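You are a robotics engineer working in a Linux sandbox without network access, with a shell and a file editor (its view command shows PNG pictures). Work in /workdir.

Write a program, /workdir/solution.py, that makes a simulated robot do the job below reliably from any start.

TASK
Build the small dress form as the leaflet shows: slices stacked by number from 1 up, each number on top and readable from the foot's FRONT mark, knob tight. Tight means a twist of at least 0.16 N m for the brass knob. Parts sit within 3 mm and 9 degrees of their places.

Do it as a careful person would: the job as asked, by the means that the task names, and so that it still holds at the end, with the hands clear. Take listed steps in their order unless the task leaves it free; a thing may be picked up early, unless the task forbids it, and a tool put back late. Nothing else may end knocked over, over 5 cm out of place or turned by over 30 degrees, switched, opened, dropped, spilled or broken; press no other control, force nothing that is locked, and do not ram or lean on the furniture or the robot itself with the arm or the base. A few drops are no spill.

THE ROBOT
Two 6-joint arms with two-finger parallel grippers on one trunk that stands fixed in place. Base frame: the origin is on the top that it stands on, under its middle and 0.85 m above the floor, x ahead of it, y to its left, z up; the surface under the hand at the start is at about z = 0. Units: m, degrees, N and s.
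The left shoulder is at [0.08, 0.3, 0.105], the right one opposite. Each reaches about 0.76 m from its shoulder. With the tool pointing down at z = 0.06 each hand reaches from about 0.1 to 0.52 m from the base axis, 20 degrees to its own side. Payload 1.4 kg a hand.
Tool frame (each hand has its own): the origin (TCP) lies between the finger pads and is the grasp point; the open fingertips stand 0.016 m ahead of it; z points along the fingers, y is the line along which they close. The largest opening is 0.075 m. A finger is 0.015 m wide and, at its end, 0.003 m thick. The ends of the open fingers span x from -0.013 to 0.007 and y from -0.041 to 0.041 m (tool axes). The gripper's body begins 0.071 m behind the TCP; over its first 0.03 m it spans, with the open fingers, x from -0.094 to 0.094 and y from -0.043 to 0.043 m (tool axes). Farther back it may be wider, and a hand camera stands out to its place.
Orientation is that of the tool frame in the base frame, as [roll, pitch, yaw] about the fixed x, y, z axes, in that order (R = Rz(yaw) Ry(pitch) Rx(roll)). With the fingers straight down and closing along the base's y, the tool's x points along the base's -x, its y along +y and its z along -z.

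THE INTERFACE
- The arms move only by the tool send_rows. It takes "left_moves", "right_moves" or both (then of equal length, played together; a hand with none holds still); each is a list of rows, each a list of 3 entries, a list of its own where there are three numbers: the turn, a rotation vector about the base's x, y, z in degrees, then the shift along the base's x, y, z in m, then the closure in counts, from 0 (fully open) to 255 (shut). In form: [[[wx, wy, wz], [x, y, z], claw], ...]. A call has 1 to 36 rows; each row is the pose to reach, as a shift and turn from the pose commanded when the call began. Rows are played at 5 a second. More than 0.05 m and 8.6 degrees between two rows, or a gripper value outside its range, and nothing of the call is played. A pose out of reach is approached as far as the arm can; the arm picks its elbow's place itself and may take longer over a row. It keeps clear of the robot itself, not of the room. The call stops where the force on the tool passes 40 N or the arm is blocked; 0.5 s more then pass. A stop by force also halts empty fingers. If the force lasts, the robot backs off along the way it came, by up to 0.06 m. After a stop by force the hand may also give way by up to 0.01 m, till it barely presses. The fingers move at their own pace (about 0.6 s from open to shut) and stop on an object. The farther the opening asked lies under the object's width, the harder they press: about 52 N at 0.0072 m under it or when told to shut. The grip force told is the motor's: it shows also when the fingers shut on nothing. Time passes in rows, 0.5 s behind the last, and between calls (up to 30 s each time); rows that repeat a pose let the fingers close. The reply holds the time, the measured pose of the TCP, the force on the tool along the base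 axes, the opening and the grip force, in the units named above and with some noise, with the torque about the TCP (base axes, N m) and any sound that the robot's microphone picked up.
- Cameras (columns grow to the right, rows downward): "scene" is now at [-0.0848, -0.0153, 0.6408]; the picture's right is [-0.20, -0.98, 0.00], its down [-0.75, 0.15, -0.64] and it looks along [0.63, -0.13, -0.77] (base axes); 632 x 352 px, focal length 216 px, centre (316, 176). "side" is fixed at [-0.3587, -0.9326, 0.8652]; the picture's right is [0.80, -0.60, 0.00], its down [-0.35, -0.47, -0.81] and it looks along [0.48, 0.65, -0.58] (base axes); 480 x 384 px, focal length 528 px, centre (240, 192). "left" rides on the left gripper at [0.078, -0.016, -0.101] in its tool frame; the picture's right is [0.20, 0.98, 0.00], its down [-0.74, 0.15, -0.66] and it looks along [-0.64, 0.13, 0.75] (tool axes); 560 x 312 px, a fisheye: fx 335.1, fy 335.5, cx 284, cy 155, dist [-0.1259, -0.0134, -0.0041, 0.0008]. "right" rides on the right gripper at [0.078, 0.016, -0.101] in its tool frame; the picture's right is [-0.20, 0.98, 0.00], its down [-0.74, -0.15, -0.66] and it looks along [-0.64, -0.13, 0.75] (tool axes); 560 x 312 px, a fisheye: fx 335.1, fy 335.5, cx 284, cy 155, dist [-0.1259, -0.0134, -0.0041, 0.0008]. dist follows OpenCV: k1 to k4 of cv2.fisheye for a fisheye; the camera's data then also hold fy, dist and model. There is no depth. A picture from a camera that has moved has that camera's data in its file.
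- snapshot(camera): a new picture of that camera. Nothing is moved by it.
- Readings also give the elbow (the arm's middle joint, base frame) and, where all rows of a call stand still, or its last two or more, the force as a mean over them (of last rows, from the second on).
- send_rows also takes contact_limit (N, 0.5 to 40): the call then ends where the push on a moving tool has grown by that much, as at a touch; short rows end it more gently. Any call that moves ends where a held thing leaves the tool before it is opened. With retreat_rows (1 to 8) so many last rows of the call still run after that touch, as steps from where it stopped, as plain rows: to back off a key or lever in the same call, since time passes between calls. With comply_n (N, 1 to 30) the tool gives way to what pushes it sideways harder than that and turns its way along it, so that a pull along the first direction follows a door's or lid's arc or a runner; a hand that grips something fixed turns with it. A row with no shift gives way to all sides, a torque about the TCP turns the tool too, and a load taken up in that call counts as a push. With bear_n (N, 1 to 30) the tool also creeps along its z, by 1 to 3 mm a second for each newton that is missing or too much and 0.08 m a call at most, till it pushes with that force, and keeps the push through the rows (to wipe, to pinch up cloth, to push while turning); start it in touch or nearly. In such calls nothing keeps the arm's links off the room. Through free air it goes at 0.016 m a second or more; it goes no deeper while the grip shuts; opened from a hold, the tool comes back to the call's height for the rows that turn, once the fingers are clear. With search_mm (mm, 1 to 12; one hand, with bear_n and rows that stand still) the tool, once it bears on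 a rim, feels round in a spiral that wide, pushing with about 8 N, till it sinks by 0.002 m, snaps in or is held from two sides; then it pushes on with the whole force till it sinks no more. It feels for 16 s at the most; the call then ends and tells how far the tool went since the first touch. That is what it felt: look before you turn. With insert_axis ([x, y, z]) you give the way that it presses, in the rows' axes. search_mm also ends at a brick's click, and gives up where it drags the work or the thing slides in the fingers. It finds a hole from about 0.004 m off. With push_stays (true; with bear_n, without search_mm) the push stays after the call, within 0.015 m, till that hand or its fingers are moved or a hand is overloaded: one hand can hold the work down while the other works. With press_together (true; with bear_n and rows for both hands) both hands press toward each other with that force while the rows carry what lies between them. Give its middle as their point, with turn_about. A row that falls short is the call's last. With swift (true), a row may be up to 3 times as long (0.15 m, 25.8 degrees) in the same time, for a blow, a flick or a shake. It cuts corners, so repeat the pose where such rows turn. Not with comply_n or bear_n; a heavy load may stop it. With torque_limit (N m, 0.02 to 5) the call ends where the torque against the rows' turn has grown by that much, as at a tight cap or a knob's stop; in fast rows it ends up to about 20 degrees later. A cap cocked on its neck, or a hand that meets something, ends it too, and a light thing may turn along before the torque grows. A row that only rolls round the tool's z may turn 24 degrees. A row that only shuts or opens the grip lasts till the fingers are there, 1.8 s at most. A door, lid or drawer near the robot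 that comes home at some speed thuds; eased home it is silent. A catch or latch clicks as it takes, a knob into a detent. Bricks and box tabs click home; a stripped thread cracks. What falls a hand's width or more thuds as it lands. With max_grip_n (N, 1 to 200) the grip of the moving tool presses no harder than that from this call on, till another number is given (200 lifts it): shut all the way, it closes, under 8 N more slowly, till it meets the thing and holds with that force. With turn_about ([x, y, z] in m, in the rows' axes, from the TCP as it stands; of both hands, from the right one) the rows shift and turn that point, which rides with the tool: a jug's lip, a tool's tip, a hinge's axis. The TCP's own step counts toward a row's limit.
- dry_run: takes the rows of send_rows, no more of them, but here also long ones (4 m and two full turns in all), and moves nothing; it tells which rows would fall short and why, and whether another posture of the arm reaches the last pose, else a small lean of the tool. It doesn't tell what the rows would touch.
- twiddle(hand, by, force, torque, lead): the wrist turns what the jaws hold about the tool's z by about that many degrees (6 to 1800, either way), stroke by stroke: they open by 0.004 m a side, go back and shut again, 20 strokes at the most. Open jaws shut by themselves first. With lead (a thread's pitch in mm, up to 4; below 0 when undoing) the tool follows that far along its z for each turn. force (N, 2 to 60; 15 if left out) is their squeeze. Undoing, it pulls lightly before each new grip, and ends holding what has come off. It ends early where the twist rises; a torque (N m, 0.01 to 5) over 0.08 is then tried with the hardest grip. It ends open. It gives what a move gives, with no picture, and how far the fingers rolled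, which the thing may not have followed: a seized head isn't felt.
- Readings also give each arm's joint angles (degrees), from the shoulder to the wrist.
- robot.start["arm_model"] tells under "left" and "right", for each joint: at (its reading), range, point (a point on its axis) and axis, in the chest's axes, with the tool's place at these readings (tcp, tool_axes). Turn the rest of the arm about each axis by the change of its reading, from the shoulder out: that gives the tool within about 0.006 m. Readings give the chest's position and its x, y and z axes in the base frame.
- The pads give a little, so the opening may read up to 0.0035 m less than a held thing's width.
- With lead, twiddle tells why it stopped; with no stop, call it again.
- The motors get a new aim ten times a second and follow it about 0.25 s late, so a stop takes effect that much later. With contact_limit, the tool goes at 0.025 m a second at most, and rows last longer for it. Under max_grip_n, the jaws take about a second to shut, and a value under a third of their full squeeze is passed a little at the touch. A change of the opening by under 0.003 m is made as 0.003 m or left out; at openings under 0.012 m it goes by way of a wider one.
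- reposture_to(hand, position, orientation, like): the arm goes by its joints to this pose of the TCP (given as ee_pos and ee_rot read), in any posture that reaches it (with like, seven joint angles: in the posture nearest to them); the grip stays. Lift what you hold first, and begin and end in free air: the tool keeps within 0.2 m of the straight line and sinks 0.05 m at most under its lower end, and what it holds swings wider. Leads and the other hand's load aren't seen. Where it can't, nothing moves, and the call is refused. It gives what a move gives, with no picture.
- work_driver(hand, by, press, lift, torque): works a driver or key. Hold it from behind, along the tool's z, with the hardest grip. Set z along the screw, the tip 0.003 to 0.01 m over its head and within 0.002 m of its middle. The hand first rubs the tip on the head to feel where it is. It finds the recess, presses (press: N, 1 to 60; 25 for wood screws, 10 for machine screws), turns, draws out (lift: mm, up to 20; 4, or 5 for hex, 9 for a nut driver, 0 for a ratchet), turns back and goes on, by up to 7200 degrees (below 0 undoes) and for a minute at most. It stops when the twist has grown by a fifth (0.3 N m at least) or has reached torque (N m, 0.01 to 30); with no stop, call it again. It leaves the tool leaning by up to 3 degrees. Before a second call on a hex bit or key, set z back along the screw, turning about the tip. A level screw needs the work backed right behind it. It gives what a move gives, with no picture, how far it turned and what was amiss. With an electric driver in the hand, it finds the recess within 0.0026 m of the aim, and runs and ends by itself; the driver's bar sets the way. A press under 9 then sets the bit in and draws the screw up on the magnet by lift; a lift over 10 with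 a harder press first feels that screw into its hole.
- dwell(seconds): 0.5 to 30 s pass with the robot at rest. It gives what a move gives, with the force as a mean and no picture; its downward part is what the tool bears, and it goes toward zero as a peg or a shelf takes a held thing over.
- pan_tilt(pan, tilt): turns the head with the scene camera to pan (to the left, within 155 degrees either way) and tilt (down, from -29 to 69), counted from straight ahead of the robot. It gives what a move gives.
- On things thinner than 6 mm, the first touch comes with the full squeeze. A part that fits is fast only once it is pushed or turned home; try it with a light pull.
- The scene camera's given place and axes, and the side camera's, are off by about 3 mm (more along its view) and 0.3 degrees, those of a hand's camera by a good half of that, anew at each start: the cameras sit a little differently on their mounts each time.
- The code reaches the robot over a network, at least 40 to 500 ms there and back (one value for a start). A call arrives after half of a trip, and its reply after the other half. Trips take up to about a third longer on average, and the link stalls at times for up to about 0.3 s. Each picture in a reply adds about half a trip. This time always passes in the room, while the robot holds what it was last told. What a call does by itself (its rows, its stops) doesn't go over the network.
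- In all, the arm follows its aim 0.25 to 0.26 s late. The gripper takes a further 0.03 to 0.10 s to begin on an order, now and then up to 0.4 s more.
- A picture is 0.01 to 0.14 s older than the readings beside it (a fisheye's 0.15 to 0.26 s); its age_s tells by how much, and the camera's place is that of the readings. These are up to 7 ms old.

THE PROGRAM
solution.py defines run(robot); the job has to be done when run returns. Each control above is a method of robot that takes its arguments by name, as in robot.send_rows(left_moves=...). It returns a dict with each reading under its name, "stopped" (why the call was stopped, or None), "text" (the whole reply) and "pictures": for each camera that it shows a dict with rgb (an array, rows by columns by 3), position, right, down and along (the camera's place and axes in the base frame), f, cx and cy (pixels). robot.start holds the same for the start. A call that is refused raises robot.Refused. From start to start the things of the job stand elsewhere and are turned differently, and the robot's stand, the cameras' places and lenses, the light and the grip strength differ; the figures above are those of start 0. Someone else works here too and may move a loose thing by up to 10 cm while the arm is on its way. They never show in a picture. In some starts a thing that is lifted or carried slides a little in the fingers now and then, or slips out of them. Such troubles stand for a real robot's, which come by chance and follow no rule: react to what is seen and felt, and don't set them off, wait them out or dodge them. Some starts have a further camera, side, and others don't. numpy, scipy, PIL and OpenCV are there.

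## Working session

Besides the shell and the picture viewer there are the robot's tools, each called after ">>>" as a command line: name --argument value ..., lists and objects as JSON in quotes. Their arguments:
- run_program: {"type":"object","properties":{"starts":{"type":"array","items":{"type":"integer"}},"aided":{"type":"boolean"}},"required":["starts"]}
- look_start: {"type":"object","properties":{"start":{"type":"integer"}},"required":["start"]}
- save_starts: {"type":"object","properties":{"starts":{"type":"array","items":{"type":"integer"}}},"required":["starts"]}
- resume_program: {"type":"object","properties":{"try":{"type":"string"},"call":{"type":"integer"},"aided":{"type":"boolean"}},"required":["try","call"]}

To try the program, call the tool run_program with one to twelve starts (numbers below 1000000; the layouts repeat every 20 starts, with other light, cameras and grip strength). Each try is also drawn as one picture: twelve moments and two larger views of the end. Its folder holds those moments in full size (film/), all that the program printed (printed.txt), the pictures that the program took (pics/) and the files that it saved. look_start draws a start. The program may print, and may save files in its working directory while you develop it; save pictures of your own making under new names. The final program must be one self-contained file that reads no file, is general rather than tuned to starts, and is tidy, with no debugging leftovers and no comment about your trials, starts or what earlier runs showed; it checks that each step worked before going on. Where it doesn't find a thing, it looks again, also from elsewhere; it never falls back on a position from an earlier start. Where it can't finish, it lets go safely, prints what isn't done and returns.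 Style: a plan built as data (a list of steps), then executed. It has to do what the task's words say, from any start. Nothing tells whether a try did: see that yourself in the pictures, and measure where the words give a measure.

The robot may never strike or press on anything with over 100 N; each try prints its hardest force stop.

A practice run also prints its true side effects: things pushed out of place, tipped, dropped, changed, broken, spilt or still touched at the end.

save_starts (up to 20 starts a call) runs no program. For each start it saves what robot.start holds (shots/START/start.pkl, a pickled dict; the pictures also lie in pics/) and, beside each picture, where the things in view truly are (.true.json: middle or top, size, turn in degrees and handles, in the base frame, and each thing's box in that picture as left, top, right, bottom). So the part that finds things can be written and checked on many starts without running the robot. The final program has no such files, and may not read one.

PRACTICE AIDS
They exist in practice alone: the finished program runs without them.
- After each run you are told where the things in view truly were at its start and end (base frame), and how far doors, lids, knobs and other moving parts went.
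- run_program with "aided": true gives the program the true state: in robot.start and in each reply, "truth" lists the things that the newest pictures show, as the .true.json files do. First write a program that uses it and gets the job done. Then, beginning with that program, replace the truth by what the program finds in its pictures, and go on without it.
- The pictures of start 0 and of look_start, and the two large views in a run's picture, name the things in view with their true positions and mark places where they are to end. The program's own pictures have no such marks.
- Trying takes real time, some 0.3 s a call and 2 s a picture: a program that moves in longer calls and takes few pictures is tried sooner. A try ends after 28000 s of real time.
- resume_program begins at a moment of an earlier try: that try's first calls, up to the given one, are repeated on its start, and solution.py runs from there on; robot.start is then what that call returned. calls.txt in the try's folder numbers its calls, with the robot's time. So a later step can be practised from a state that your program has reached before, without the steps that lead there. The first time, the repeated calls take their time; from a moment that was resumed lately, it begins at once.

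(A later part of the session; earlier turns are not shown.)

```bash
cd /workdir; cat src/20_arm.py
```

```text
# ---------------------------------------------------------------- the arms

JOINTS = [0, 1, 3, 4, 5, 6]
FRICTION = np.array([0.48, 1.05, 1.05, 1.15, 1.0, 0.85])      # degrees that a joint trails its aim
PLAY = np.array([0.17, 0.057, 0.017, 0.02, 0.11, 0.074])      # degrees that a link trails its motor
SAG = np.array([0.0, 0.05, 0.08, 0.15, 0.45, 0.0])            # degrees per N m of weight
DROOP = np.array([0.0, 0.16, 0.27, 0.0, 0.0, 0.0])            # degrees that a motor rests off its aim
STIFFNESS = np.radians([80.0, 80.0, 80.0, 10.0, 10.0, 10.0])  # N m per degree
ROCKING = np.array([1, -1, 1, -1, 1, 1]) * FRICTION
OPEN = 0.075
LINK = 0.048

# What calibration finds: joint offsets (degrees), the camera's shift (mm) and turn (degrees) on its
# mount, and the arm's shift (mm) and tilt (degrees) on the trunk; usual values and their spread.
ERROR_MEAN = np.r_[np.zeros(15), 0.1, -1.1]
ERROR_SPREAD = np.array([0.4] + [2.0] * 5 + [1.5] * 3 + [0.2] * 3 + [20.0] * 3 + [0.2] * 2)

# Balls (x, y, z, radius) that cover the hand, in tool axes; a finger's y counts from its pad.
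FINGER = np.array([[1, 2, 10, 6], [-5, 2, 9, 6], [-1, 4, -3, 8], [-14, 4, -3, 8], [-4, 7, -19, 11], [-25, 7, -20, 11],
                   [-7, 11, -38, 14], [-38, 10, -40, 14], [-10, 14, -58, 17], [-42, 14, -58, 17], [-75, 14, -60, 16]]) * 1e-3
PALM = np.array([[-15, -22, -82, 23], [-15, 22, -82, 23], [-72, -22, -84, 23], [-72, 22, -84, 23],
                 [-44, 0, -110, 34], [-44, 0, -145, 34], [-44, 0, -180, 34],
                 [15, 8, -120, 14], [50, 13, -117, 14], [88, 18, -112, 18]]) * 1e-3

# Corners of what the hand hides from its own camera.
FINGER_HULL = np.array([[6, 0, 16], [6, 3, 16], [-7, 0, 16], [-7, 3, 16], [7, 0, -60], [7, 29, -52], [7, 29, -62],
                        [-55, 0, -43], [-60, 24, -48], [-80, 0, -60], [-90, 24, -60]]) * 1e-3
PALM_HULL = np.array([[x, y, z] for x in (8, -90) for y in (-50, 50) for z in (-66, -95)]) * 1e-3


class Trouble(Exception):
    """A step did not work."""


class Chain:
    """Kinematics of six joints, given by their axes at the angles zero."""

    def __init__(self, zero, points, axes, tcp, tool_axes):
        self.zero, self.points, self.axes, self.tcp, self.tool_axes = zero, points, axes, tcp, tool_axes

    def corrected(self, errors):
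        tilt = turn(np.radians([errors[15], errors[16], 0]))
        shift = self.points[0] - tilt @ self.points[0] + errors[12:15] * 1e-3
        return Chain(self.zero - errors[:6], self.points @ tilt.T + shift, self.axes @ tilt.T,
                     tilt @ self.tcp + shift, tilt @ self.tool_axes)

    def frames(self, q):
        """Tool pose, joint axes and points on them, for one set of joint angles or many."""
        angles, k = np.radians(q - self.zero)[..., None, None], skew(self.axes)
        steps = np.eye(3) + np.sin(angles) * k + (1 - np.cos(angles)) * (k @ k)
        R, t, axes, points = np.eye(3), np.zeros(np.shape(q)[:-1] + (3,)), [], []
        for i, (axis, point) in enumerate(zip(self.axes, self.points)):
            points.append(R @ point + t)
            R = R @ steps[..., i, :, :]
            axes.append(R @ axis)
            t = points[-1] - R @ point
        return R @ self.tcp + t, R @ self.tool_axes, np.stack(axes, -2), np.stack(points, -2)

    def forward(self, q):
        return self.frames(q)[:2]

    def azimuth(self, p):
        return np.degrees(np.arctan2(p[..., 1] - self.points[0, 1], p[..., 0] - self.points[0, 0]))

    def solve(self, p, R, q=None):
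        """Joint angles of one or many tool poses; not a number where there are none."""
        if q is None:
            q = np.zeros(p.shape[:-1] + (6,)) + [0, 5, 90, 55, 90, 0]
            q[..., 0] = self.azimuth(p - 0.17 * R[..., 2]) * np.sign(self.axes[0, 2])
            q[..., 5] = yaw_of(R @ self.forward(q)[1].swapaxes(-1, -2)) * np.sign(self.axes[5, 2])
        for _ in range(16):
            at, turned, axes, points = self.frames(q)
            error = np.concatenate([p - at, 0.2 * rotvec(R @ turned.swapaxes(-1, -2))], -1)
            solved = np.abs(error).max(-1, keepdims=True) < 2e-6
            if solved.all():
                break
            rates = np.concatenate([np.cross(axes, at[..., None, :] - points), 0.2 * axes], -1)
            step = np.linalg.solve(rates @ rates.swapaxes(-1, -2) + 1e-6 * np.eye(6), rates @ error[..., None])[..., 0]
            q = q + np.degrees(step / np.maximum(1, np.abs(step).max(-1, keepdims=True) / 0.45))
        return np.where(solved, q, np.nan)


class Arm:
    """One arm: its calibration, and moves given as true poses of the tool."""

    trim = np.zeros(6)      # degrees added to the joints' aims, by which they fell short nearby

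    def __init__(self, bot, name):
        self.bot, self.name = bot, name
        model, chest = bot.reading["arm_model"][name], np.array(bot.reading["chest position"])
        self.model = Chain(np.array(model["at"])[JOINTS], np.array(model["point"])[JOINTS] + chest,
                           unit(np.array(model["axis"])[JOINTS]), np.array(model["tcp"]) + chest,
                           Rotation.from_matrix(np.array(model["tool_axes"]).T).as_matrix())
        self.limits = np.array(model["range"])[JOINTS]
        self.range = self.limits[:, 0] + [5, 5, 5, 5, 25, 5], self.limits[:, 1] - [5, 5, 5, 5, 25, 5]
        self.side = np.sign(self.model.points[0, 1])
        p, R = self.read_pose()
        camera = View(bot.reading["pictures"][name])
        self.mount = R.T @ (camera.p - p), R.T @ camera.R
        self.claw, self.load = 0, 0.0
        self.held = self.origin = self.way_out = None
        self.rest()
        self.anchor = self.aim, p
        self.correct(ERROR_MEAN)
        self.eye = self.placed(camera, self.aim, OPEN)

    def rest(self):
        """Take the place where the arm stands as the one commanded."""
        self.command = self.motors()
        self.aim = self.joints()

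    def correct(self, errors):
        self.errors, self.true = errors, self.model.corrected(errors)

    def room(self, q):
        """Degrees left to the nearest joint limit."""
        return np.nan_to_num(np.minimum(q - self.limits[:, 0], self.limits[:, 1] - q), nan=-90).min(-1)

    def balls(self, qs, width):
        """Middles and radii of balls that cover the hand, what it holds and the arm, at many joint angles."""
        p, R, axes, points = self.true.frames(qs)
        finger = FINGER + [0, width / 2, 0, 0]
        hand = np.vstack([finger, finger * [1, -1, 1, 1], PALM * [1, -self.side, 1, 1]])
        if self.held is not None:
            hand = np.vstack([hand, self.held.balls()])
        links = np.concatenate([[points[:, 4] + 0.025 * self.side * axes[:, 4]], np.linspace(points[:, 2], points[:, 3], 6),
                                [0.8 * points[:, 2] + 0.2 * points[:, 1]]]).swapaxes(0, 1)
        return (np.concatenate([p[:, None] + hand[:, :3] @ R.swapaxes(1, 2), links], 1),
                np.r_[hand[:, 3], np.full(links.shape[1], LINK)])

    def weight(self, q):
        """Torque of the arm's own weight about each joint."""
        p, R, axes, points = self.model.frames(q)
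        masses = [(1, 1.3, (points[1] + points[2]) / 2), (2, 0.9, (points[2] + points[3]) / 2),
                  (3, 0.45, points[4]), (5, 0.9, p - R @ [0.044, 0, 0.1])]
        return sum((np.arange(6) <= joint) * (axes * np.cross(centre - points, -9.81 * mass * UP)).sum(1)
                   for joint, mass, centre in masses)

    def effort(self, q, force, at=(0, 0, 0)):
        """Degrees to add to the joints' aims so that a point of the tool exerts a force."""
        p, R, axes, points = self.true.frames(q)
        return np.cross(axes, p + R @ at - points) @ force / STIFFNESS

    def read_pose(self):
        reading = self.bot.reading
        return (np.array(reading[self.name + "_ee_pos"]),
                Rotation.from_euler("xyz", reading[self.name + "_ee_rot"], degrees=True).as_matrix())

    def motors(self):
        rough = np.array(self.bot.reading[self.name + "_joint angles"])[JOINTS]
        fine = self.model.solve(*self.read_pose(), rough)
        return fine if np.abs(fine - rough).max() < 0.6 else rough

    def joints(self):
        """Joint angles behind the gears."""
        q = self.motors()
        return q + SAG * self.weight(q) - PLAY * np.clip((self.command - q) / FRICTION, -1, 1)

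    def pose(self):
        return self.true.forward(self.joints())

    def hold(self, thing):
        """Take a thing, placed in the base frame, as riding with the tool from now on."""
        p, R = self.pose()
        self.held = thing.moved(-R.T @ p, R.T)
        return self.held

    def holding(self, p, R):
        """The tool's pose that gives the held thing a pose."""
        axes = R @ self.held.R.T
        return p - axes @ self.held.p, axes

    def carried(self):
        """The held thing, placed in the base frame."""
        return self.held.moved(*self.pose())

    def width(self):
        return self.bot.reading[self.name + "_gripper_width"]

    def camera(self, q, errors):
        p, R = self.model.corrected(errors).forward(q)
        return p + R @ (self.mount[0] + errors[6:9] * 1e-3), R @ turn(np.radians(errors[9:12])) @ self.mount[1]

    def rows(self, a, b):
        """Motor angles from a to b in steps that one row can make."""
        (p0, R0), (p1, R1) = self.model.forward(a), self.model.forward(b)
        if np.linalg.norm(p1 - p0) < 0.048 and np.degrees(np.linalg.norm(rotvec(R1 @ R0.T))) < 8.4:
            return [b]
        return self.rows(a, (a + b) / 2) + self.rows((a + b) / 2, b)

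    def send(self, commands, **options):
        """Play motor angles as rows; False if the robot stopped short."""
        commands = np.clip(commands, self.limits[:, 0] + 0.3, self.limits[:, 1] - 0.3)
        rows = [q for a, b in zip([self.command, *commands], commands) for q in self.rows(a, b)]
        for batch in np.array_split(rows, (len(rows) + 35) // 36):
            p0, R0 = self.model.forward(self.command)
            moves = [[np.degrees(rotvec(R @ R0.T)).tolist(), (p - p0).tolist(), self.claw]
                     for p, R in map(self.model.forward, batch)]
            reply = self.bot.call("send_rows", **{self.name + "_moves": moves}, **options)
            self.command = batch[-1]
            if reply["stopped"] or any("out of reach" in key for key in reply):
                for arm in self.bot.arms:
                    arm.rest()
                return False
        return True

    def play(self, aims, extras, **options):
        """Run through joint aims, each with an extra in degrees, bearing the load in the hand."""
        commands = [q - DROOP - SAG * self.weight(q) + self.effort(q, self.load * UP) + self.trim + extra
                    for q, extra in zip(aims, extras)]
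        if not self.send(commands, **options):
            raise Trouble("the %s arm was stopped" % self.name)
        self.aim = aims[-1]

    def line(self, p, R, step, start=None):
        """Joint aims along a straight line of the tool, step metres a row."""
        q = self.aim if start is None else start
        p0, R0 = self.true.forward(q)
        spin = rotvec(R @ R0.T)
        count = int(max(np.linalg.norm(p - p0) / step, np.linalg.norm(spin) * 0.22 / step)) + 1
        aims = []
        for share in np.arange(1, count + 1) / count:
            q = self.true.solve(p0 + (p - p0) * share, turn(spin * share) @ R0, q)
            if self.room(q) < 0:
                raise Trouble("the %s hand cannot reach" % self.name)
            aims.append(q)
        return aims

    def follow(self, aims, settle=False, **options):
        """Run through aims, leading each joint by its friction; settle rocks the friction out at the end."""
        lead, extras, last = np.zeros(6), [], self.aim
        for q in aims:
            lead = np.clip(lead + (q - last) * 6, -FRICTION, FRICTION)
            extras.append(lead)
            last = q
        settling = rocking([*np.linspace(1.3, 0.55, 18), 0]) if settle else []
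        extras += [0.85 * lead, 0.7 * lead] + settling
        self.play(list(aims) + [last] * (len(extras) - len(aims)), extras, **options)
        for _ in range(2):
            if settle and 0.0014 < self.gap() < 0.008:
                note("   trim", (self.pose()[0] - self.true.forward(last)[0]) * 1e3)
                self.trim = self.trim + 0.8 * (last - self.joints())
                self.play([last] * len(settling), settling)

    def gap(self):
        """How far the tool is from where it should be."""
        return np.linalg.norm(self.pose()[0] - self.true.forward(self.aim)[0])

    def move(self, p, R, step=0.03, settle=False):
        self.follow(self.line(p, R, step), settle)

    def bear(self, aims, force=(0, 0, 0), at=(0, 0, 0), linger=3):
        """Run through aims, rocking the joints, while a point of the tool exerts a force."""
        aims = list(aims) + [aims[-1]] * (linger + 1)
        extras = rocking([1.0] * (len(aims) - 1) + [0])
        self.play(aims, [self.effort(q, force, at) + extra for q, extra in zip(aims, extras)])

    def lower(self, pose, levels, lag):
        """Lower the hand through levels until it lags so far behind; gives the level that it got to."""
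        for level in levels:
            p, R = pose(level)
            self.bear(self.line(p, R, max(np.linalg.norm(p - self.pose()[0]) / 8, 0.001)))
            behind = (self.pose()[0] - p)[2]
            note("   lower %.1f behind %.1f" % (level * 1e3, behind * 1e3), (self.pose()[0] - p)[:2] * 1e3)
            if behind > lag:
                break
        return level + behind

    def grip(self, width, rows=3, **options):
        """Open or shut the fingers where the hand is."""
        self.claw = int(round(255 * (1 - min(width, OPEN) / OPEN)))
        self.send([self.command] * rows, **options)
        return self.width()

    def look(self):
        view = View(self.bot.call("snapshot", camera=self.name)["pictures"][self.name])
        return self.placed(view, self.joints(), self.width())

    def placed(self, view, q, width):
        """A view of this hand's camera with its calibrated place and the fingers masked."""
        view.joints, (view.p, view.R) = q, self.camera(q, self.errors)
        p, R = self.true.forward(q)
        finger = FINGER_HULL + [0, width / 2, 0]
        for corners in (finger, finger * [1, -1, 1], PALM_HULL):
            view.hide(p + corners @ R.T)
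        return view

    def mask(self, view):
        """Mask the nearer finger in a view of another camera."""
        p, R = self.pose()
        view.hide(p + (FINGER_HULL + [0, self.width() / 2, 0]) * [1, np.sign((view.p - p) @ R[:, 1]), 1] @ R.T)


def rocking(sizes):
    """Extras that rock every joint to and fro by so many times its friction."""
    return [(-1) ** (i // 2) * size * ROCKING for i, size in enumerate(sizes)]


class Bot:
    """The robot with its latest readings."""

    def __init__(self, robot):
        self.robot, self.reading = robot, robot.start
        self.arms = self.left, self.right = Arm(self, "left"), Arm(self, "right")

    def call(self, control, **arguments):
        reply = getattr(self.robot, control)(**arguments)
        if "left_ee_pos" in reply:
            self.reading = reply
        return reply
```

```bash
cd /workdir; cat src/30_calibration.py src/40_fitting.py
```

```text
# ---------------------------------------------------------------- calibration

POSE_SPREAD = np.r_[[0.0004] * 3, np.radians([0.08] * 3)]     # how well a camera follows the kinematics
ANCHOR_SPREAD = 0.0007                                        # how well the first reading tells the tool's place


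def feature_tracks(views):
    """Features seen in three or more views, as arrays of view number, track number and ray."""
    sift, rays, marks = cv2.SIFT_create(1000, contrastThreshold=0.012), [], []
    for view in views:
        free = cv2.erode(view.free * (cv2.blur(view.rgb.max(2), (15, 15)) > 12), np.ones((5, 5)))
        keys, described = sift.detectAndCompute(cv2.cvtColor(view.rgb, cv2.COLOR_RGB2GRAY), free)
        rays.append(view.rays(np.array([key.pt for key in keys]) - 0.25))
        marks.append(np.sqrt(described / described.sum(1, keepdims=True)))
    first = np.cumsum([0] + [len(r) for r in rays])
    links = []
    for i, j in zip(*np.triu_indices(len(views), 1)):
        alike = marks[i] @ marks[j].T
        best = alike.argmax(1)
        gaps = np.sqrt(np.maximum(1 - np.partition(alike, -2, axis=1)[:, -2:], 0))
        a = np.flatnonzero((gaps[:, 1] < 0.75 * gaps[:, 0]) & (alike.argmax(0)[best] == np.arange(len(best))))
        across = unit(np.cross(views[j].p - views[i].p, rays[i][a] @ views[i].R.T))
        a = a[np.abs((across * (rays[j][best[a]] @ views[j].R.T)).sum(1)) < 0.15]
        if len(a) < 15:
            continue
        flat = [ray[:, :2] / ray[:, 2:] for ray in (rays[i][a], rays[j][best[a]])]
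        agree = cv2.findEssentialMat(*flat, np.eye(3), cv2.USAC_ACCURATE, 0.999, 0.003)[1]
        if agree is not None and agree.sum() >= max(14, 0.4 * len(a)):
            links.append(np.c_[first[i] + a, first[j] + best[a]][agree[:, 0] > 0])
    links = np.vstack(links)
    graph = sparse.coo_matrix((np.ones(len(links)), links.T), shape=(first[-1], first[-1]))
    track = connected_components(graph, directed=False)[1]
    seen_in = np.repeat(np.arange(len(views)), np.diff(first))
    size = np.bincount(track)
    distinct = np.bincount(np.unique(np.c_[track, seen_in], axis=0)[:, 0])
    keep = ((size >= 3) & (size == distinct))[track]
    return seen_in[keep], np.unique(track[keep], return_inverse=True)[1], np.vstack(rays)[keep]


def summed(index, values):
    total = np.zeros((index.max() + 1,) + values.shape[1:])
    np.add.at(total, index, values)
    return total


def kinematic_terms(arm, views, errors):
    """How far views, first reading and errors are from what is expected, in spreads, view by view."""
    gaps = []
    for view in views:
        p, R = arm.camera(view.joints, errors)
        gaps.append(np.r_[view.p - p, rotvec(view.R @ R.T)] / POSE_SPREAD)
    anchor = arm.model.corrected(errors).forward(arm.anchor[0])[0] - arm.anchor[1] + [0.0005, 0, 0.0005]
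    return np.r_[np.ravel(gaps), anchor / ANCHOR_SPREAD, (errors - ERROR_MEAN) / ERROR_SPREAD]


def calibrate(arm, views):
    """Fit the arm's errors and the views' poses to the features in them, by bundle adjustment."""
    seen, track, ray = feature_tracks(views)
    n, errors = len(views), arm.errors
    p, R = np.array([view.p for view in views]), np.array([view.R for view in views])
    way = np.einsum("nij,nj->ni", R[seen], ray)
    off_ray = 1.001 * np.eye(3) - way[:, :, None] * way[:, None, :]
    points = np.linalg.solve(summed(track, off_ray), summed(track, off_ray @ (p[seen] + 0.6 * way)[..., None]))[..., 0]
    first = unit(np.cross(ray, [0, 1.0, 0]))
    across = np.stack([first, np.cross(ray, first)], 1) * views[0].f[0]
    for step in range(32):
        distance = np.linalg.norm(points[track] - p[seen], axis=1)
        way = (points[track] - p[seen]) / distance[:, None]
        basis = across @ R[seen].transpose(0, 2, 1)
        miss = np.einsum("nij,nj->ni", basis, way)
        ahead = np.einsum("nij,nj,ni->n", R[seen], ray, way) > 0
        blur = max(0.5, 20 * 0.8 ** step)
        weight = ahead / (0.64 * (blur ** 2 + (miss ** 2).sum(1)))
        by_point = basis @ (np.eye(3) - way[:, :, None] * way[:, None, :]) / distance[:, None, None]
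        by_camera = np.concatenate([-by_point, basis @ skew(way)], 2)
        point_t, camera_t = (d.transpose(0, 2, 1) * weight[:, None, None] for d in (by_point, by_camera))
        point_h, point_g = summed(track, point_t @ by_point), summed(track, point_t @ miss[..., None])
        point_h += np.eye(3) * (3 / ((points - p.mean(0)) ** 2).sum(1))[:, None, None]
        inverse = np.linalg.inv(point_h)
        mixed = np.zeros((len(points), n, 6, 3))
        mixed[track, seen] = camera_t @ by_point
        mixed = mixed.reshape(len(points), 6 * n, 3)
        reduced = mixed @ inverse

        gaps = kinematic_terms(arm, views, errors)
        if step % 8 == 0:
            by_error = [kinematic_terms(arm, views, errors + 0.01 * e) - gaps for e in np.eye(len(errors))]
            slope = np.c_[np.eye(len(gaps), 6 * n) / np.tile(POSE_SPREAD, n), 100 * np.transpose(by_error)]
        trust = np.ones(len(gaps))
        trust[:6 * n] = np.repeat(1 / np.sqrt(1 + (gaps[:6 * n].reshape(n, 6) ** 2).mean(1) / 2), 6)
        h, g = slope.T @ (trust[:, None] * slope), slope.T @ (trust * gaps)
        h[:6 * n, :6 * n] -= np.tensordot(reduced, mixed, ([0, 2], [0, 2]))
        g[:6 * n] -= (reduced @ point_g).sum(0)[:, 0]
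        for i in range(n):
            own, mine = slice(6 * i, 6 * i + 6), seen == i
            h[own, own] += (camera_t[mine] @ by_camera[mine]).sum(0)
            g[own] += (camera_t[mine] @ miss[mine, :, None]).sum(0)[:, 0]
        change = -np.linalg.solve(h, g)
        points = points - (inverse @ (point_g + (change[:6 * n] @ mixed)[..., None]))[..., 0]
        errors, change = errors + change[6 * n:], change[:6 * n].reshape(n, 6)
        p, R = p + change[:, :3], Rotation.from_rotvec(change[:, 3:]).as_matrix() @ R
        for view, place, axes in zip(views, p, R):
            view.p, view.R = place, axes
    arm.correct(errors)
    return np.linalg.inv(h)[6 * n:, 6 * n:], np.sum(np.linalg.norm(miss, axis=1) < 1)




# ---------------------------------------------------------------- shapes, and fitting them to edges

HOLE = 0.0125
STUD = 0.0145
QUARTERS = yawed(np.arange(4) * 90.0)

# How far a fit may shift (m) and turn (radians) a thing about the base's axes.
UPRIGHT = [0.01, 0.01, 0.004, 0, 0, 0.2]
ANY_WAY = [0.01, 0.01, 0.01, 0.15, 0.15, 0.2]


def rim(length, width, centre, eye):
    """Points on a level ellipse, its directions there, and how far the wall under them faces the eye."""
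    angle = np.linspace(0, 2 * np.pi, 40, endpoint=False)
    points = np.c_[length * np.cos(angle), width * np.sin(angle), 0 * angle] / 2 + centre
    along = unit(np.c_[-length * np.sin(angle), width * np.cos(angle), 0 * angle])
    return points, along, (np.cross(along, UP) * unit(eye - points)).sum(1)


def flanks(points, facing, depths):
    """The two upright edges under a rim at which its wall turns away from the eye."""
    turning = np.flatnonzero((facing > 0) != np.roll(facing > 0, 1))
    turning -= np.abs(facing[turning - 1]) < np.abs(facing[turning])
    lines = (points[turning, None] - np.array(depths)[:, None] * UP).reshape(-1, 3)
    return lines, np.tile(UP, (len(lines), 1)), np.full(len(lines), facing.max() > 0.5)


class Thing:
    """An oval or round disc with a square hole. p is the middle of the hole's top, x the long axis.

    The disc's own middle lies bulge along y from the hole and its top boss under the hole's; mark is
    where its lettering is.
    """

    face_down = False

    def __init__(self, name, size, bulge=0.0, boss=0.0, mark=None, weight=0.2):
        self.name, self.size, self.bulge, self.boss, self.mark = name, np.array(size), bulge, boss, mark
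        self.weight = weight
        self.p, self.R = np.zeros(3), np.eye(3)

    def at(self, p, R):
        other = copy.copy(self)
        other.p, other.R = p, R
        return other

    def moved(self, p, R):
        """A copy turned by R and then shifted by p."""
        return self.at(p + R @ self.p, R @ self.R)

    def changed(self, step):
        return self.at(self.p + step[:3], turn(step[3:]) @ self.R)

    def middle(self):
        return self.p + self.R @ [0, self.bulge, -self.boss - self.size[2] / 2]

    def bottom(self):
        return self.p - self.R[:, 2] * (self.boss + self.size[2])

    def round(self):
        return self.size[0] == self.size[1]

    def period(self):
        """The least turn about its axis after which the thing is the same again."""
        return 90.0 if self.round() else 360.0 if self.mark else 180.0

    def tilt(self):
        return np.degrees(np.arccos(min(self.R[2, 2], 1)))

    def gape(self):
        """How wide the fingers open around the thing."""
        return min(self.size[1] + 0.018 + self.size[2] * np.sin(np.radians(self.tilt())) / 2, OPEN)

    def balls(self):
        """Balls (x, y, z, radius) in a row that cover the thing."""
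        length, width, height = self.size
        row = np.linspace(-1, 1, 3)[:, None] * self.R[:, 0] * (length - width) / 2
        return np.c_[self.middle() + row, np.full(3, width / 2)]

    def posts(self):
        """Upright cylinders (x, y, radius, top) that cover the thing."""
        balls = self.balls()
        return np.c_[balls[:, [0, 1, 3]], np.full(len(balls), self.p[2] - self.boss)]

    def edges(self, eye):
        """Groups of points on edges, the edges' directions and which of them show, in the thing's axes."""
        points, along, facing = rim(*self.size[:2], [0, self.bulge, -self.boss], eye)
        return Hole.edges(self, eye) + [(points, along, (facing > 0.15) | (unit(eye)[2] > 0.06)),
                                        (points - self.size[2] * UP, along, facing > 0.15),
                                        flanks(points, facing, np.arange(0.002, self.size[2] - 0.001, 0.001))]

    def outline(self, eye):
        points, ways, shown = map(np.concatenate, zip(*self.edges((eye - self.p) @ self.R)))
        return self.p + points @ self.R.T, ways @ self.R.T, shown


class Hole(Thing):
    """The mouth of a square hole alone."""

    def edges(self, eye):
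        side = np.c_[np.full(4, 0.5), np.linspace(-0.3, 0.3, 4), np.zeros(4)] * HOLE
        return [(side @ quarter.T, np.tile(quarter[:, 1], (4, 1)), np.full(4, unit(eye)[2] > 0.2))
                for quarter in QUARTERS]


class Block(Thing):
    """A square block."""

    def balls(self):
        corners = self.middle() + QUARTERS @ (self.size * [1, 1, 0] / 3) @ self.R.T
        return np.c_[np.vstack([self.middle(), corners]), self.size[0] * np.array([0.5, 0.2, 0.2, 0.2, 0.2])]


class Knob(Thing):
    """A fluted drum with a narrower flat top, on a narrower hub."""

    def period(self):
        return 1.0

    def edges(self, eye):
        top, along, _ = rim(0.024, 0.024, 0, eye)
        drum, _, facing = rim(0.029, 0.029, 0, eye)
        hub, _, hub_facing = rim(0.0195, 0.0195, -0.0235 * UP, eye)
        edges = [(top, along, np.full(len(top), eye[2] > 0)), (drum - 0.003 * UP, along, np.abs(facing + 0.05) < 0.2),
                 (drum - 0.016 * UP, along, facing > 0.15), flanks(drum, facing, np.arange(0.005, 0.016, 0.001))]
        if unit(eye)[2] < 0.4:
            edges += [(hub, along, hub_facing > 0.15), flanks(hub, hub_facing, np.arange(-0.005, 0, 0.0005))]
        return edges


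class Spine(Thing):
    """The square rod. p is the middle of its shoulder, on which the stud stands; bare is how much of it
    shows, and parts are what it carries, placed in its own axes."""

    bare, parts = 0.2, ()

    def topmost(self):
        """A copy of which little more than the stud shows."""
        top = self.at(self.p, self.R)
        top.bare = 0.03
        return top

    def balls(self):
        return np.c_[self.p + np.linspace(STUD, -self.size[2], 14)[:, None] * self.R[:, 2], np.full(14, 0.012)]

    def posts(self):
        return np.array([[self.p[0], self.p[1], 0.01, self.p[2] + STUD]])

    def edges(self, eye):
        down = np.arange(0.004, self.bare, 0.004)[:, None] * -UP
        rod = [(corner + down, np.tile(UP, (len(down), 1)), np.full(len(down), (corner * (eye - corner) > 0).sum() == 1))
               for corner in QUARTERS @ (self.size * [0.5, 0.5, 0])]
        tip, along, facing = rim(0.0055, 0.0055, STUD * UP, eye)
        stud = [flanks(tip, facing, np.arange(0.001, 0.013, 0.001)), (tip, along, facing < -0.93)]
        side = np.c_[np.full(6, 0.5), np.linspace(-0.35, 0.35, 6), np.full(6, -1.0)] * self.size
        end = [(side @ quarter.T, np.tile(quarter[:, 1], (6, 1)), np.full(6, self.bare > 0.25 and unit(eye) @ quarter[:, 0] > 0.2))
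               for quarter in QUARTERS]
        return rod + stud + end + [part.outline(eye) for part in self.parts[-2:]]


def edge_near(view, pixels, normals, reach):
    """Offset along each normal of the clearest edge within reach pixels, and its contrast."""
    offsets = np.arange(-reach - 1.5, reach + 1.6, 0.5)
    lines = pixels[:, None] + offsets[:, None] * normals[:, None]
    aside = normals[:, None, ::-1] * [1, -1]
    profile = sum(view.sample(lines + shift * aside) for shift in (-1, 0, 1)) / 3
    contrast = np.linalg.norm(profile[:, 4:] - profile[:, :-4], axis=2)
    offsets = offsets[2:-2]
    peak = (contrast[:, 1:-1] >= contrast[:, :-2]) & (contrast[:, 1:-1] >= contrast[:, 2:])
    best = (peak * np.sqrt(contrast[:, 1:-1]) * np.exp(-0.5 * (offsets[1:-1] / reach) ** 2)).argmax(1) + 1
    before, at, after = (contrast[np.arange(len(best)), best + i] for i in (-1, 0, 1))
    fine = 0.25 * (after - before) / np.maximum(2 * at - before - after, 1e-6)
    return offsets[best] + np.clip(fine, -0.25, 0.25), at * peak.any(1)


def compare(thing, views, reach):
    """For each point of a thing's outline in the views: the pixels to the nearest edge, that edge's
    contrast, and by how many pixels the point follows each shift and turn of the thing."""
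    rows = [np.zeros((0, 8))]
    for view in views:
        points, ways, shown = thing.outline(view.p)
        shown &= view.sees(points)
        if shown.sum() >= 8:
            points, ways = points[shown], ways[shown]
            pixels = view.project(points)
            rates = (view.project(points[:, None] + 1e-5 * np.eye(3)) - pixels[:, None]) / 1e-5
            normals = unit(np.einsum("ni,nij->nj", ways, rates))[:, ::-1] * [1, -1]
            by_shift = np.einsum("nij,nj->ni", rates, normals)
            rows.append(np.c_[(*edge_near(view, pixels, normals, reach), by_shift, np.cross(points - thing.p, by_shift))])
    rows = np.vstack(rows)
    return rows[:, 0], rows[:, 1], rows[:, 2:]


def fit(thing, views, spread, reaches=(6, 4, 3, 2, 2)):
    """A copy of a thing moved onto its edges in the views, with the share of its outline that they support."""
    spread, total = np.maximum(spread, 1e-7), np.zeros(6)
    for reach in reaches:
        miss, contrast, slope = compare(thing.changed(total), views, reach)
        step = np.zeros(6)
        for scale in reach * np.array([1, 0.5, 0.3, 0.2]):
            weight = np.minimum(contrast / 25, 1) / (1 + ((miss - slope @ step) / scale) ** 2) / 0.5 ** 2
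            step = np.linalg.solve(slope.T @ (weight[:, None] * slope) + np.diag(spread ** -2),
                                   slope.T @ (weight * miss) - total / spread ** 2)
        total += step
    fitted = thing.changed(total)
    fitted.support = np.sum((np.abs(miss - slope @ step) < 0.9) & (contrast > 8)) / max(len(miss), 14)
    return fitted


def locate(thing, view, spread, asides=range(-8, 9, 2), ups=(-3, 0, 3)):
    """The best fit in one view of a thing that may be so many millimetres to the side or higher."""
    across = unit(np.cross(thing.p - view.p, UP))
    starts = [thing.changed(np.r_[aside * across + up * UP, 0, 0, 0] / 1e3) for aside, up in zip(*combinations(asides, ups))]
    scale = (np.abs(asides).max() * np.array([1, 1, 0]) + np.abs(ups).max() * UP + 2) / 1e3
    return max((fit(start, [view], spread, (4, 3, 2, 2)) for start in starts),
               key=lambda guess: guess.support - 0.1 * np.sum(((guess.p - thing.p) / scale) ** 2))


def triangulated(views, point, offsets):
    """An offset near a point, from what each view tells of it across its line of sight."""
    across = np.array([np.eye(3) - np.outer(ray, ray) for ray in unit(point - np.array([view.p for view in views]))])
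    return np.linalg.solve(across.sum(0) + 1e-3 * np.eye(3), np.einsum("nij,nj->i", across, offsets))
```

```bash
cd /workdir; cat src/45_finding.py src/50_planning.py
```

```text
# ---------------------------------------------------------------- finding the parts

# Length, width and bulge of the slices in mm, from number 1 up.
SLICES = [(90, 58, 1), (87, 56, 2), (82, 54, 2), (75, 50, 1), (69, 46, 0), (62, 42, 0), (65, 49, -1),
          (72, 53, -2), (78, 58, -4), (80, 54, -2), (86, 48, 0), (94, 42, 1), (68, 34, 1)]
FOOT = Thing("foot", [0.156, 0.116, 0.018], boss=0.018, mark=[0, -0.038])
SPINE = Spine("spine", [0.012, 0.012, 0.253], weight=1.4)
BLOCK = Block("block", [0.036, 0.036, 0.048])       # in which the spine stands at first
KNOB = Knob("knob", [0.029, 0.029, 0.0235], weight=0.9)
STACK = [Thing("column", [0.032, 0.032, 0.030]), Thing("hem", [0.096, 0.059, 0.009]),
         *[Thing("slice %d" % (i + 1), [length / 1e3, width / 1e3, 0.012], bulge / 1e3, mark=[0.017, 0])
           for i, (length, width, bulge) in enumerate(SLICES)],
         Thing("neck", [0.026, 0.026, 0.020]), Thing("cap", [0.033, 0.033, 0.009])]
MAT = 0.008
PITCH = 0.002
BLANK = 0.04        # less fine detail than this is no lettering


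def level_grid(low, high, pitch, z):
    xs, ys = (np.arange(a, b, pitch) for a, b in zip(low, high))
    return np.stack(np.broadcast_arrays(xs[:, None], ys, z), -1)


def mosaic(views, points):
    """Logarithms of the colours on a grid of points, from the views that see them best; and where any does."""
    total, weights = 0, 1e-9
    for view in views:
        weight = view.quality(points)[..., None] ** 2
        total = total + weight * np.log(view.sample(view.project(points)) + 8)
        weights = weights + weight
    return (total / weights).astype(np.float32), cv2.erode(weights[..., 0], np.ones((13, 13))) > 1e-4


def ring_mean(image, inner, outer):
    radius = np.hypot(*np.mgrid[-8:9, -8:9]) * PITCH
    ring = (radius >= inner) & (radius <= outer)
    return cv2.filter2D(image, -1, ring / ring.sum())


def peaks(scores, grids, least, most):
    """The points of level grids at which the scores peak, the highest first."""
    scores, grids = np.array(scores), np.array(grids)
    best = scores.max(0)
    i, j = np.nonzero((best == cv2.dilate(best, np.ones((9, 9)))) & (best > least))
    return grids[scores.argmax(0)[i, j], i, j][np.argsort(-best[i, j])[:most]]


def spots(views, low, high):
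    """Places that look like a hole, dark in an even ring, and places that look like brass."""
    grids, holes, brass = [level_grid(low, high, PITCH, z) for z in np.arange(0.01, 0.06, 0.009)], [], []
    for grid in grids:
        colour, seen = mosaic(views, grid)
        grey = colour.mean(2)
        around = ring_mean(grey, 0.0095, 0.012)
        uneven = np.sqrt(np.maximum(ring_mean(grey ** 2, 0.0095, 0.012) - around ** 2, 0))
        holes.append(seen * (around - uneven - ring_mean(grey, 0, 0.005)))
        brass.append(seen * ring_mean(colour @ np.float32([-0.5, 1.5, -1]), 0, 0.014))
    return peaks(holes, grids, 0.3, 45), peaks(brass[1:3], grids[1:3], 0.4, 3)


def best_views(views, point, count=8):
    quality = np.array([view.quality(point[None])[0] for view in views])
    return [views[i] for i in np.argsort(-quality)[:count] if quality[i] > 0]


def lettering(thing, views):
    """How much fine detail there is where the thing's lettering should be."""
    patch = level_grid(np.subtract(thing.mark, 0.008), np.add(thing.mark, 0.008), 0.001, -thing.boss)
    grey = mosaic(views, thing.p + patch @ thing.R.T)[0].mean(2)
    return (grey - cv2.blur(grey, (7, 7))).std()


def readable(thing, views):
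    """A thing, turned end for end if its lettering is on the other side."""
    ways = [thing, thing.at(thing.p, thing.R @ QUARTERS[2])]
    return max(ways, key=lambda way: lettering(way, views)) if thing.mark else thing


def support_of(thing, views):
    miss, contrast, _ = compare(thing, views, 3)
    return np.sum(np.exp(-0.25 * miss ** 2) * (contrast > 8)) / max(len(miss), 14)


def parts_around(hole, views):
    """The parts whose outlines best go with a hole, fitted."""
    axes = (yawed(yaw_of(hole.R)) if hole.tilt() < 9 else hole.R) @ QUARTERS
    guesses = [part.at(hole.p, R) for part in [FOOT] + STACK for R in axes[:4 if part.bulge else 2]]
    guesses = [guess for guess in guesses if -0.008 < guess.bottom()[2] < 0.03 and (guess.round() or guess.tilt() < 20)]
    guesses.sort(key=lambda guess: -support_of(guess, views[:4]))
    spread = UPRIGHT if hole.tilt() < 4 else ANY_WAY
    return [fit(readable(guess, views), views, spread, (4, 3, 2, 2)) for guess in guesses[:4]]


def recognise(views, low, high):
    """The parts with a hole, and the knob, that the views show between two corners, by name."""
    holes, brass = spots(views, low, high)
    fits = []
    for spot in holes:
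        near = best_views(views, spot)
        hole = max((fit(Hole("hole", [HOLE] * 3).at(spot, yawed(yaw)), near, ANY_WAY) for yaw in (0.0, 30.0, 60.0)),
                   key=lambda hole: hole.support)
        if hole.support > 0.4:
            fits += parts_around(hole, near)
    for spot in brass:
        fits += [fit(KNOB.at(spot * [1, 1, 0] + z * UP, np.eye(3)), best_views(views, spot), UPRIGHT, (8, 6, 4, 3, 2, 2))
                 for z in (0.024, 0.032)]
    found = {}
    for part in sorted(fits, key=lambda part: -part.support):
        taken = any(np.linalg.norm(part.p - other.p) < 0.015 for other in found.values())
        if part.support > 0.5 and part.name not in found and not taken:
            found[part.name] = part
    return found


def find_spine(views, low, high):
    """The spine standing between two corners: even between two upright edges, from wherever it is seen."""
    grid, total, weights = level_grid(low, high, 0.003, 0.0), 0, 12
    axis = grid[..., None, :] + np.linspace(0.06, 0.16, 6)[:, None] * UP
    for view in views:
        across = unit(np.cross(axis - view.p, UP))
        colours = [view.sample(view.project(axis + aside * across).reshape(len(grid), -1, 2)).reshape(axis.shape)
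                   for aside in (-0.011, -0.0035, 0.0035, 0.011)]
        left, within, right = np.sqrt(np.linalg.norm(np.diff(colours, axis=0), axis=-1))
        seen = view.sees(axis)
        total, weights = total + (seen * (np.minimum(left, right) - within)).sum(2), weights + seen.sum(2)
    guesses = [SPINE.at(spot + (MAT + SPINE.size[2]) * UP, yawed(yaw))
               for spot in peaks([total / weights], [grid], 0, 4) for yaw in (0.0, 30.0, 60.0)]
    fits = [fit(guess, views, [0.005, 0.005, 0, 0.005, 0.005, 0.2]) for guess in guesses]
    return max((spine for spine in fits if spine.support > 0.65), key=lambda spine: spine.support, default=None)


# ---------------------------------------------------------------- free paths

EFFORT = np.array([1.0, 1.0, 1.0, 0.6, 0.6, 0.4])       # how much a degree of each joint counts on a path
BODY = [[0.0, 0.0, 0.05, 0.7], [0.06, 0.3, 0.075, 0.18], [0.06, -0.3, 0.075, 0.18]]     # neck and shoulders, as posts
BENCH = np.array([[-0.15, -0.56], [0.54, 0.51]])        # corners of the work area; things may stand around it
HEADROOM = 0.42                                         # above this, the arms may leave the work area
FLOOR = 0.035                                           # paths stay above whatever lies on the bench
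CORNERS = [[0.43, y, 0.12, 0.3] for y in (-0.48, 0.48)]  # left alone until they have been looked at

# Boxes (lower and upper corner) around the fixtures at the work area's right edge: a bin, and a
# press with its bed, anvil and ram.
FIXTURES = np.array([[[-0.2, -0.7, -1], [0.17, -0.465, 0.1]], [[0.3, -0.7, -1], [0.6, -0.47, 0.023]],
                     [[0.325, -0.7, -1], [0.6, -0.477, 0.043]], [[0.35, -0.7, -1], [0.6, -0.512, 0.2]]])


class Space:
    """What the arms keep clear of: the bench, the things on it, the surroundings and each other."""

    def __init__(self, bot):
        self.bot, self.things, self.unknown = bot, {}, CORNERS
        self.chance = np.random.default_rng(0)

    def other(self, arm):
        return self.bot.right if arm is self.bot.left else self.bot.left

    def gaps(self, points, but=()):
        """From each point to the nearest thing or to the surroundings."""
        posts = np.vstack(BODY + self.unknown + [thing.posts() for name, thing in self.things.items() if name not in but])
        aside = np.linalg.norm(points[..., None, :2] - posts[:, :2], axis=-1) - posts[:, 2]
        above = points[..., None, 2] - posts[:, 3]
        to_posts = np.where((aside > 0) & (above > 0), np.hypot(aside, above), np.maximum(aside, above)).min(-1)
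        inside = np.minimum(points[..., :2] - BENCH[0], BENCH[1] - points[..., :2]).min(-1)
        outside = np.maximum(FIXTURES[:, 0] - points[..., None, :], points[..., None, :] - FIXTURES[:, 1])
        to_fixtures = (np.linalg.norm(np.maximum(outside, 0), axis=-1) + np.minimum(outside.max(-1), 0)).min(-1)
        return np.min([to_posts, to_fixtures, np.maximum(inside, points[..., 2] - HEADROOM)], 0)

    def clearance(self, arm, qs, width=None, but=(), floor=FLOOR):
        """The least gap at each set of joint angles."""
        centres, radii = arm.balls(np.atleast_2d(qs), arm.width() if width is None else width)
        other = self.other(arm)
        theirs, their_radii = other.balls(other.aim[None], other.width())
        to_other = (np.linalg.norm(centres[:, :, None] - theirs[0], axis=3) - their_radii).min(2) - 0.02
        return (np.min([self.gaps(centres, but), to_other, centres[..., 2] - floor], 0) - radii).min(1)

    def room_at(self, arm, p, R, **how):
        """Joint angles and clearances of many tool poses; minus one for those out of reach."""
        qs, gaps = arm.true.solve(p, R), np.full(len(p), -1.0)
        reached = arm.room(qs) > 4
        if reached.any():
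            gaps[reached] = self.clearance(arm, qs[reached], **how)
        return qs, gaps

    def route(self, arm, goal, margin):
        """A free path to joint angles: the lowest plain one, else from two random trees that grow toward each other."""
        ends = np.array([arm.aim, goal])
        at_ends = self.clearance(arm, ends) - 0.003

        def toward(a, b):
            """The free part of a straight path, and whether that is all of it."""
            qs = np.linspace(a, b, int(np.abs((b - a) * EFFORT).max() / 2) + 2)
            away = np.linalg.norm((qs[:, None] - ends) * EFFORT, axis=2)
            free = self.clearance(arm, qs) > np.minimum(margin, (at_ends + 0.0006 * away).min(1))
            return qs[:None if free.all() else max(free.argmin(), 1)], free.all()

        def grow(tree, target):
            path = min(tree, key=lambda path: np.linalg.norm((path[-1] - target) * EFFORT))
            qs, arrived = toward(path[-1], target)
            tree.append(np.vstack([path, qs[1:]]))
            return arrived

        p, R = arm.true.forward(ends)
        for rise in (0, 0.03, 0.06, 0.1):
            stops = np.vstack([ends[0], arm.true.solve(p + rise * UP, R, ends), goal]) if rise else ends
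            if arm.room(stops).min() > 0:
                legs = [toward(a, b) for a, b in zip(stops, stops[1:])]
                if all(arrived for _, arrived in legs):
                    return np.vstack([qs for qs, _ in legs])
        trees, target = [[ends[:1]], [ends[1:]]], goal
        for attempt in range(300):
            first, second = trees[attempt % 2], trees[1 - attempt % 2]
            grow(first, target)
            if grow(second, first[-1][-1]):
                break
            target = ends[0] + self.chance.uniform(-0.2, 1.2) * (goal - ends[0])
            target = np.clip(target + self.chance.normal(size=6) * self.chance.uniform(5, 35), *arm.range)
        else:
            return None
        path = np.vstack([trees[0][-1], trees[1][-1][::-1]])
        for _ in range(40):
            a, b = np.sort(self.chance.integers(len(path), size=2))
            qs, arrived = toward(path[a], path[b])
            path = np.vstack([path[:a], qs, path[b + 1:]]) if arrived else path
        return path

    def travel(self, arm, goal, settle=False):
        if arm.room(goal) < 1:
            raise Trouble("the %s hand cannot reach" % arm.name)
        arm.trim = np.zeros(6)
        for margin in (0.025, 0.014):
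            path = self.route(arm, goal, margin)
            if path is not None:
                return arm.follow([*path[2:-1:2], goal], settle)
        note("stuck", arm.aim, goal, self.clearance(arm, np.array([arm.aim, goal])))
        raise Trouble("no free path for the %s arm" % arm.name)

    def reach(self, arm, p, R, settle=False):
        self.travel(arm, arm.true.solve(p, R), settle)

    def park(self, arm):
        p, R = np.array([0.27, 0.3 * arm.side, 0.17]), tool(0.0, 10.0)
        if np.linalg.norm(arm.pose()[0] - p) > 0.03:
            self.reach(arm, p, R)

    def peer(self, arm, point, heading, leans):
        """A close view of a point, from as near to a heading as the hand has room."""
        swing, lean, far = combinations([0, 10, -10, 20, -20, 30, -30, 45, -45, 90, -90, 180], leans, [0.075, 0.1, 0.13])
        R = tool(heading + swing, lean)
        qs, gaps = self.room_at(arm, point + 0.02 * R[..., 0] - far[:, None] * R[..., 2], R)
        self.travel(arm, qs[np.argmax(np.minimum(gaps, 0.015))])
        return arm.look()

    def vantages(self, arm, points, count):
        """Postures from which the camera sees the points steeply, closely and from all sides."""
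        eye, need, chosen = copy.copy(arm.eye), np.ones(len(points)), []
        for sector in np.linspace(-1, 1, count) * min(100, 18 * count):
            targets = points[self.chance.choice(len(points), 300, p=need / need.sum())]
            swing, lean, roll, far = self.chance.uniform([-35, -30, -0.3, 0.16], [35, 20, 0.3, 0.28], (300, 4)).T
            R = tool(arm.true.azimuth(targets) + sector + swing, lean) @ turn(roll[:, None] * [1, 0, 0])
            p = targets - R @ arm.mount[0] - far[:, None] * (R @ unit(np.array([-0.4, 0, 1])))
            qs, gaps = self.room_at(arm, p, R)
            options = []
            for q in qs[gaps > 0.03][:40]:
                eye.p, eye.R = arm.camera(q, arm.errors)
                options.append((eye.quality(points), q))
            if options:
                quality, q = max(options, key=lambda option: option[0] @ need)
                need = need * (1 - 0.7 * quality)
                chosen.append(q)
        return chosen
```

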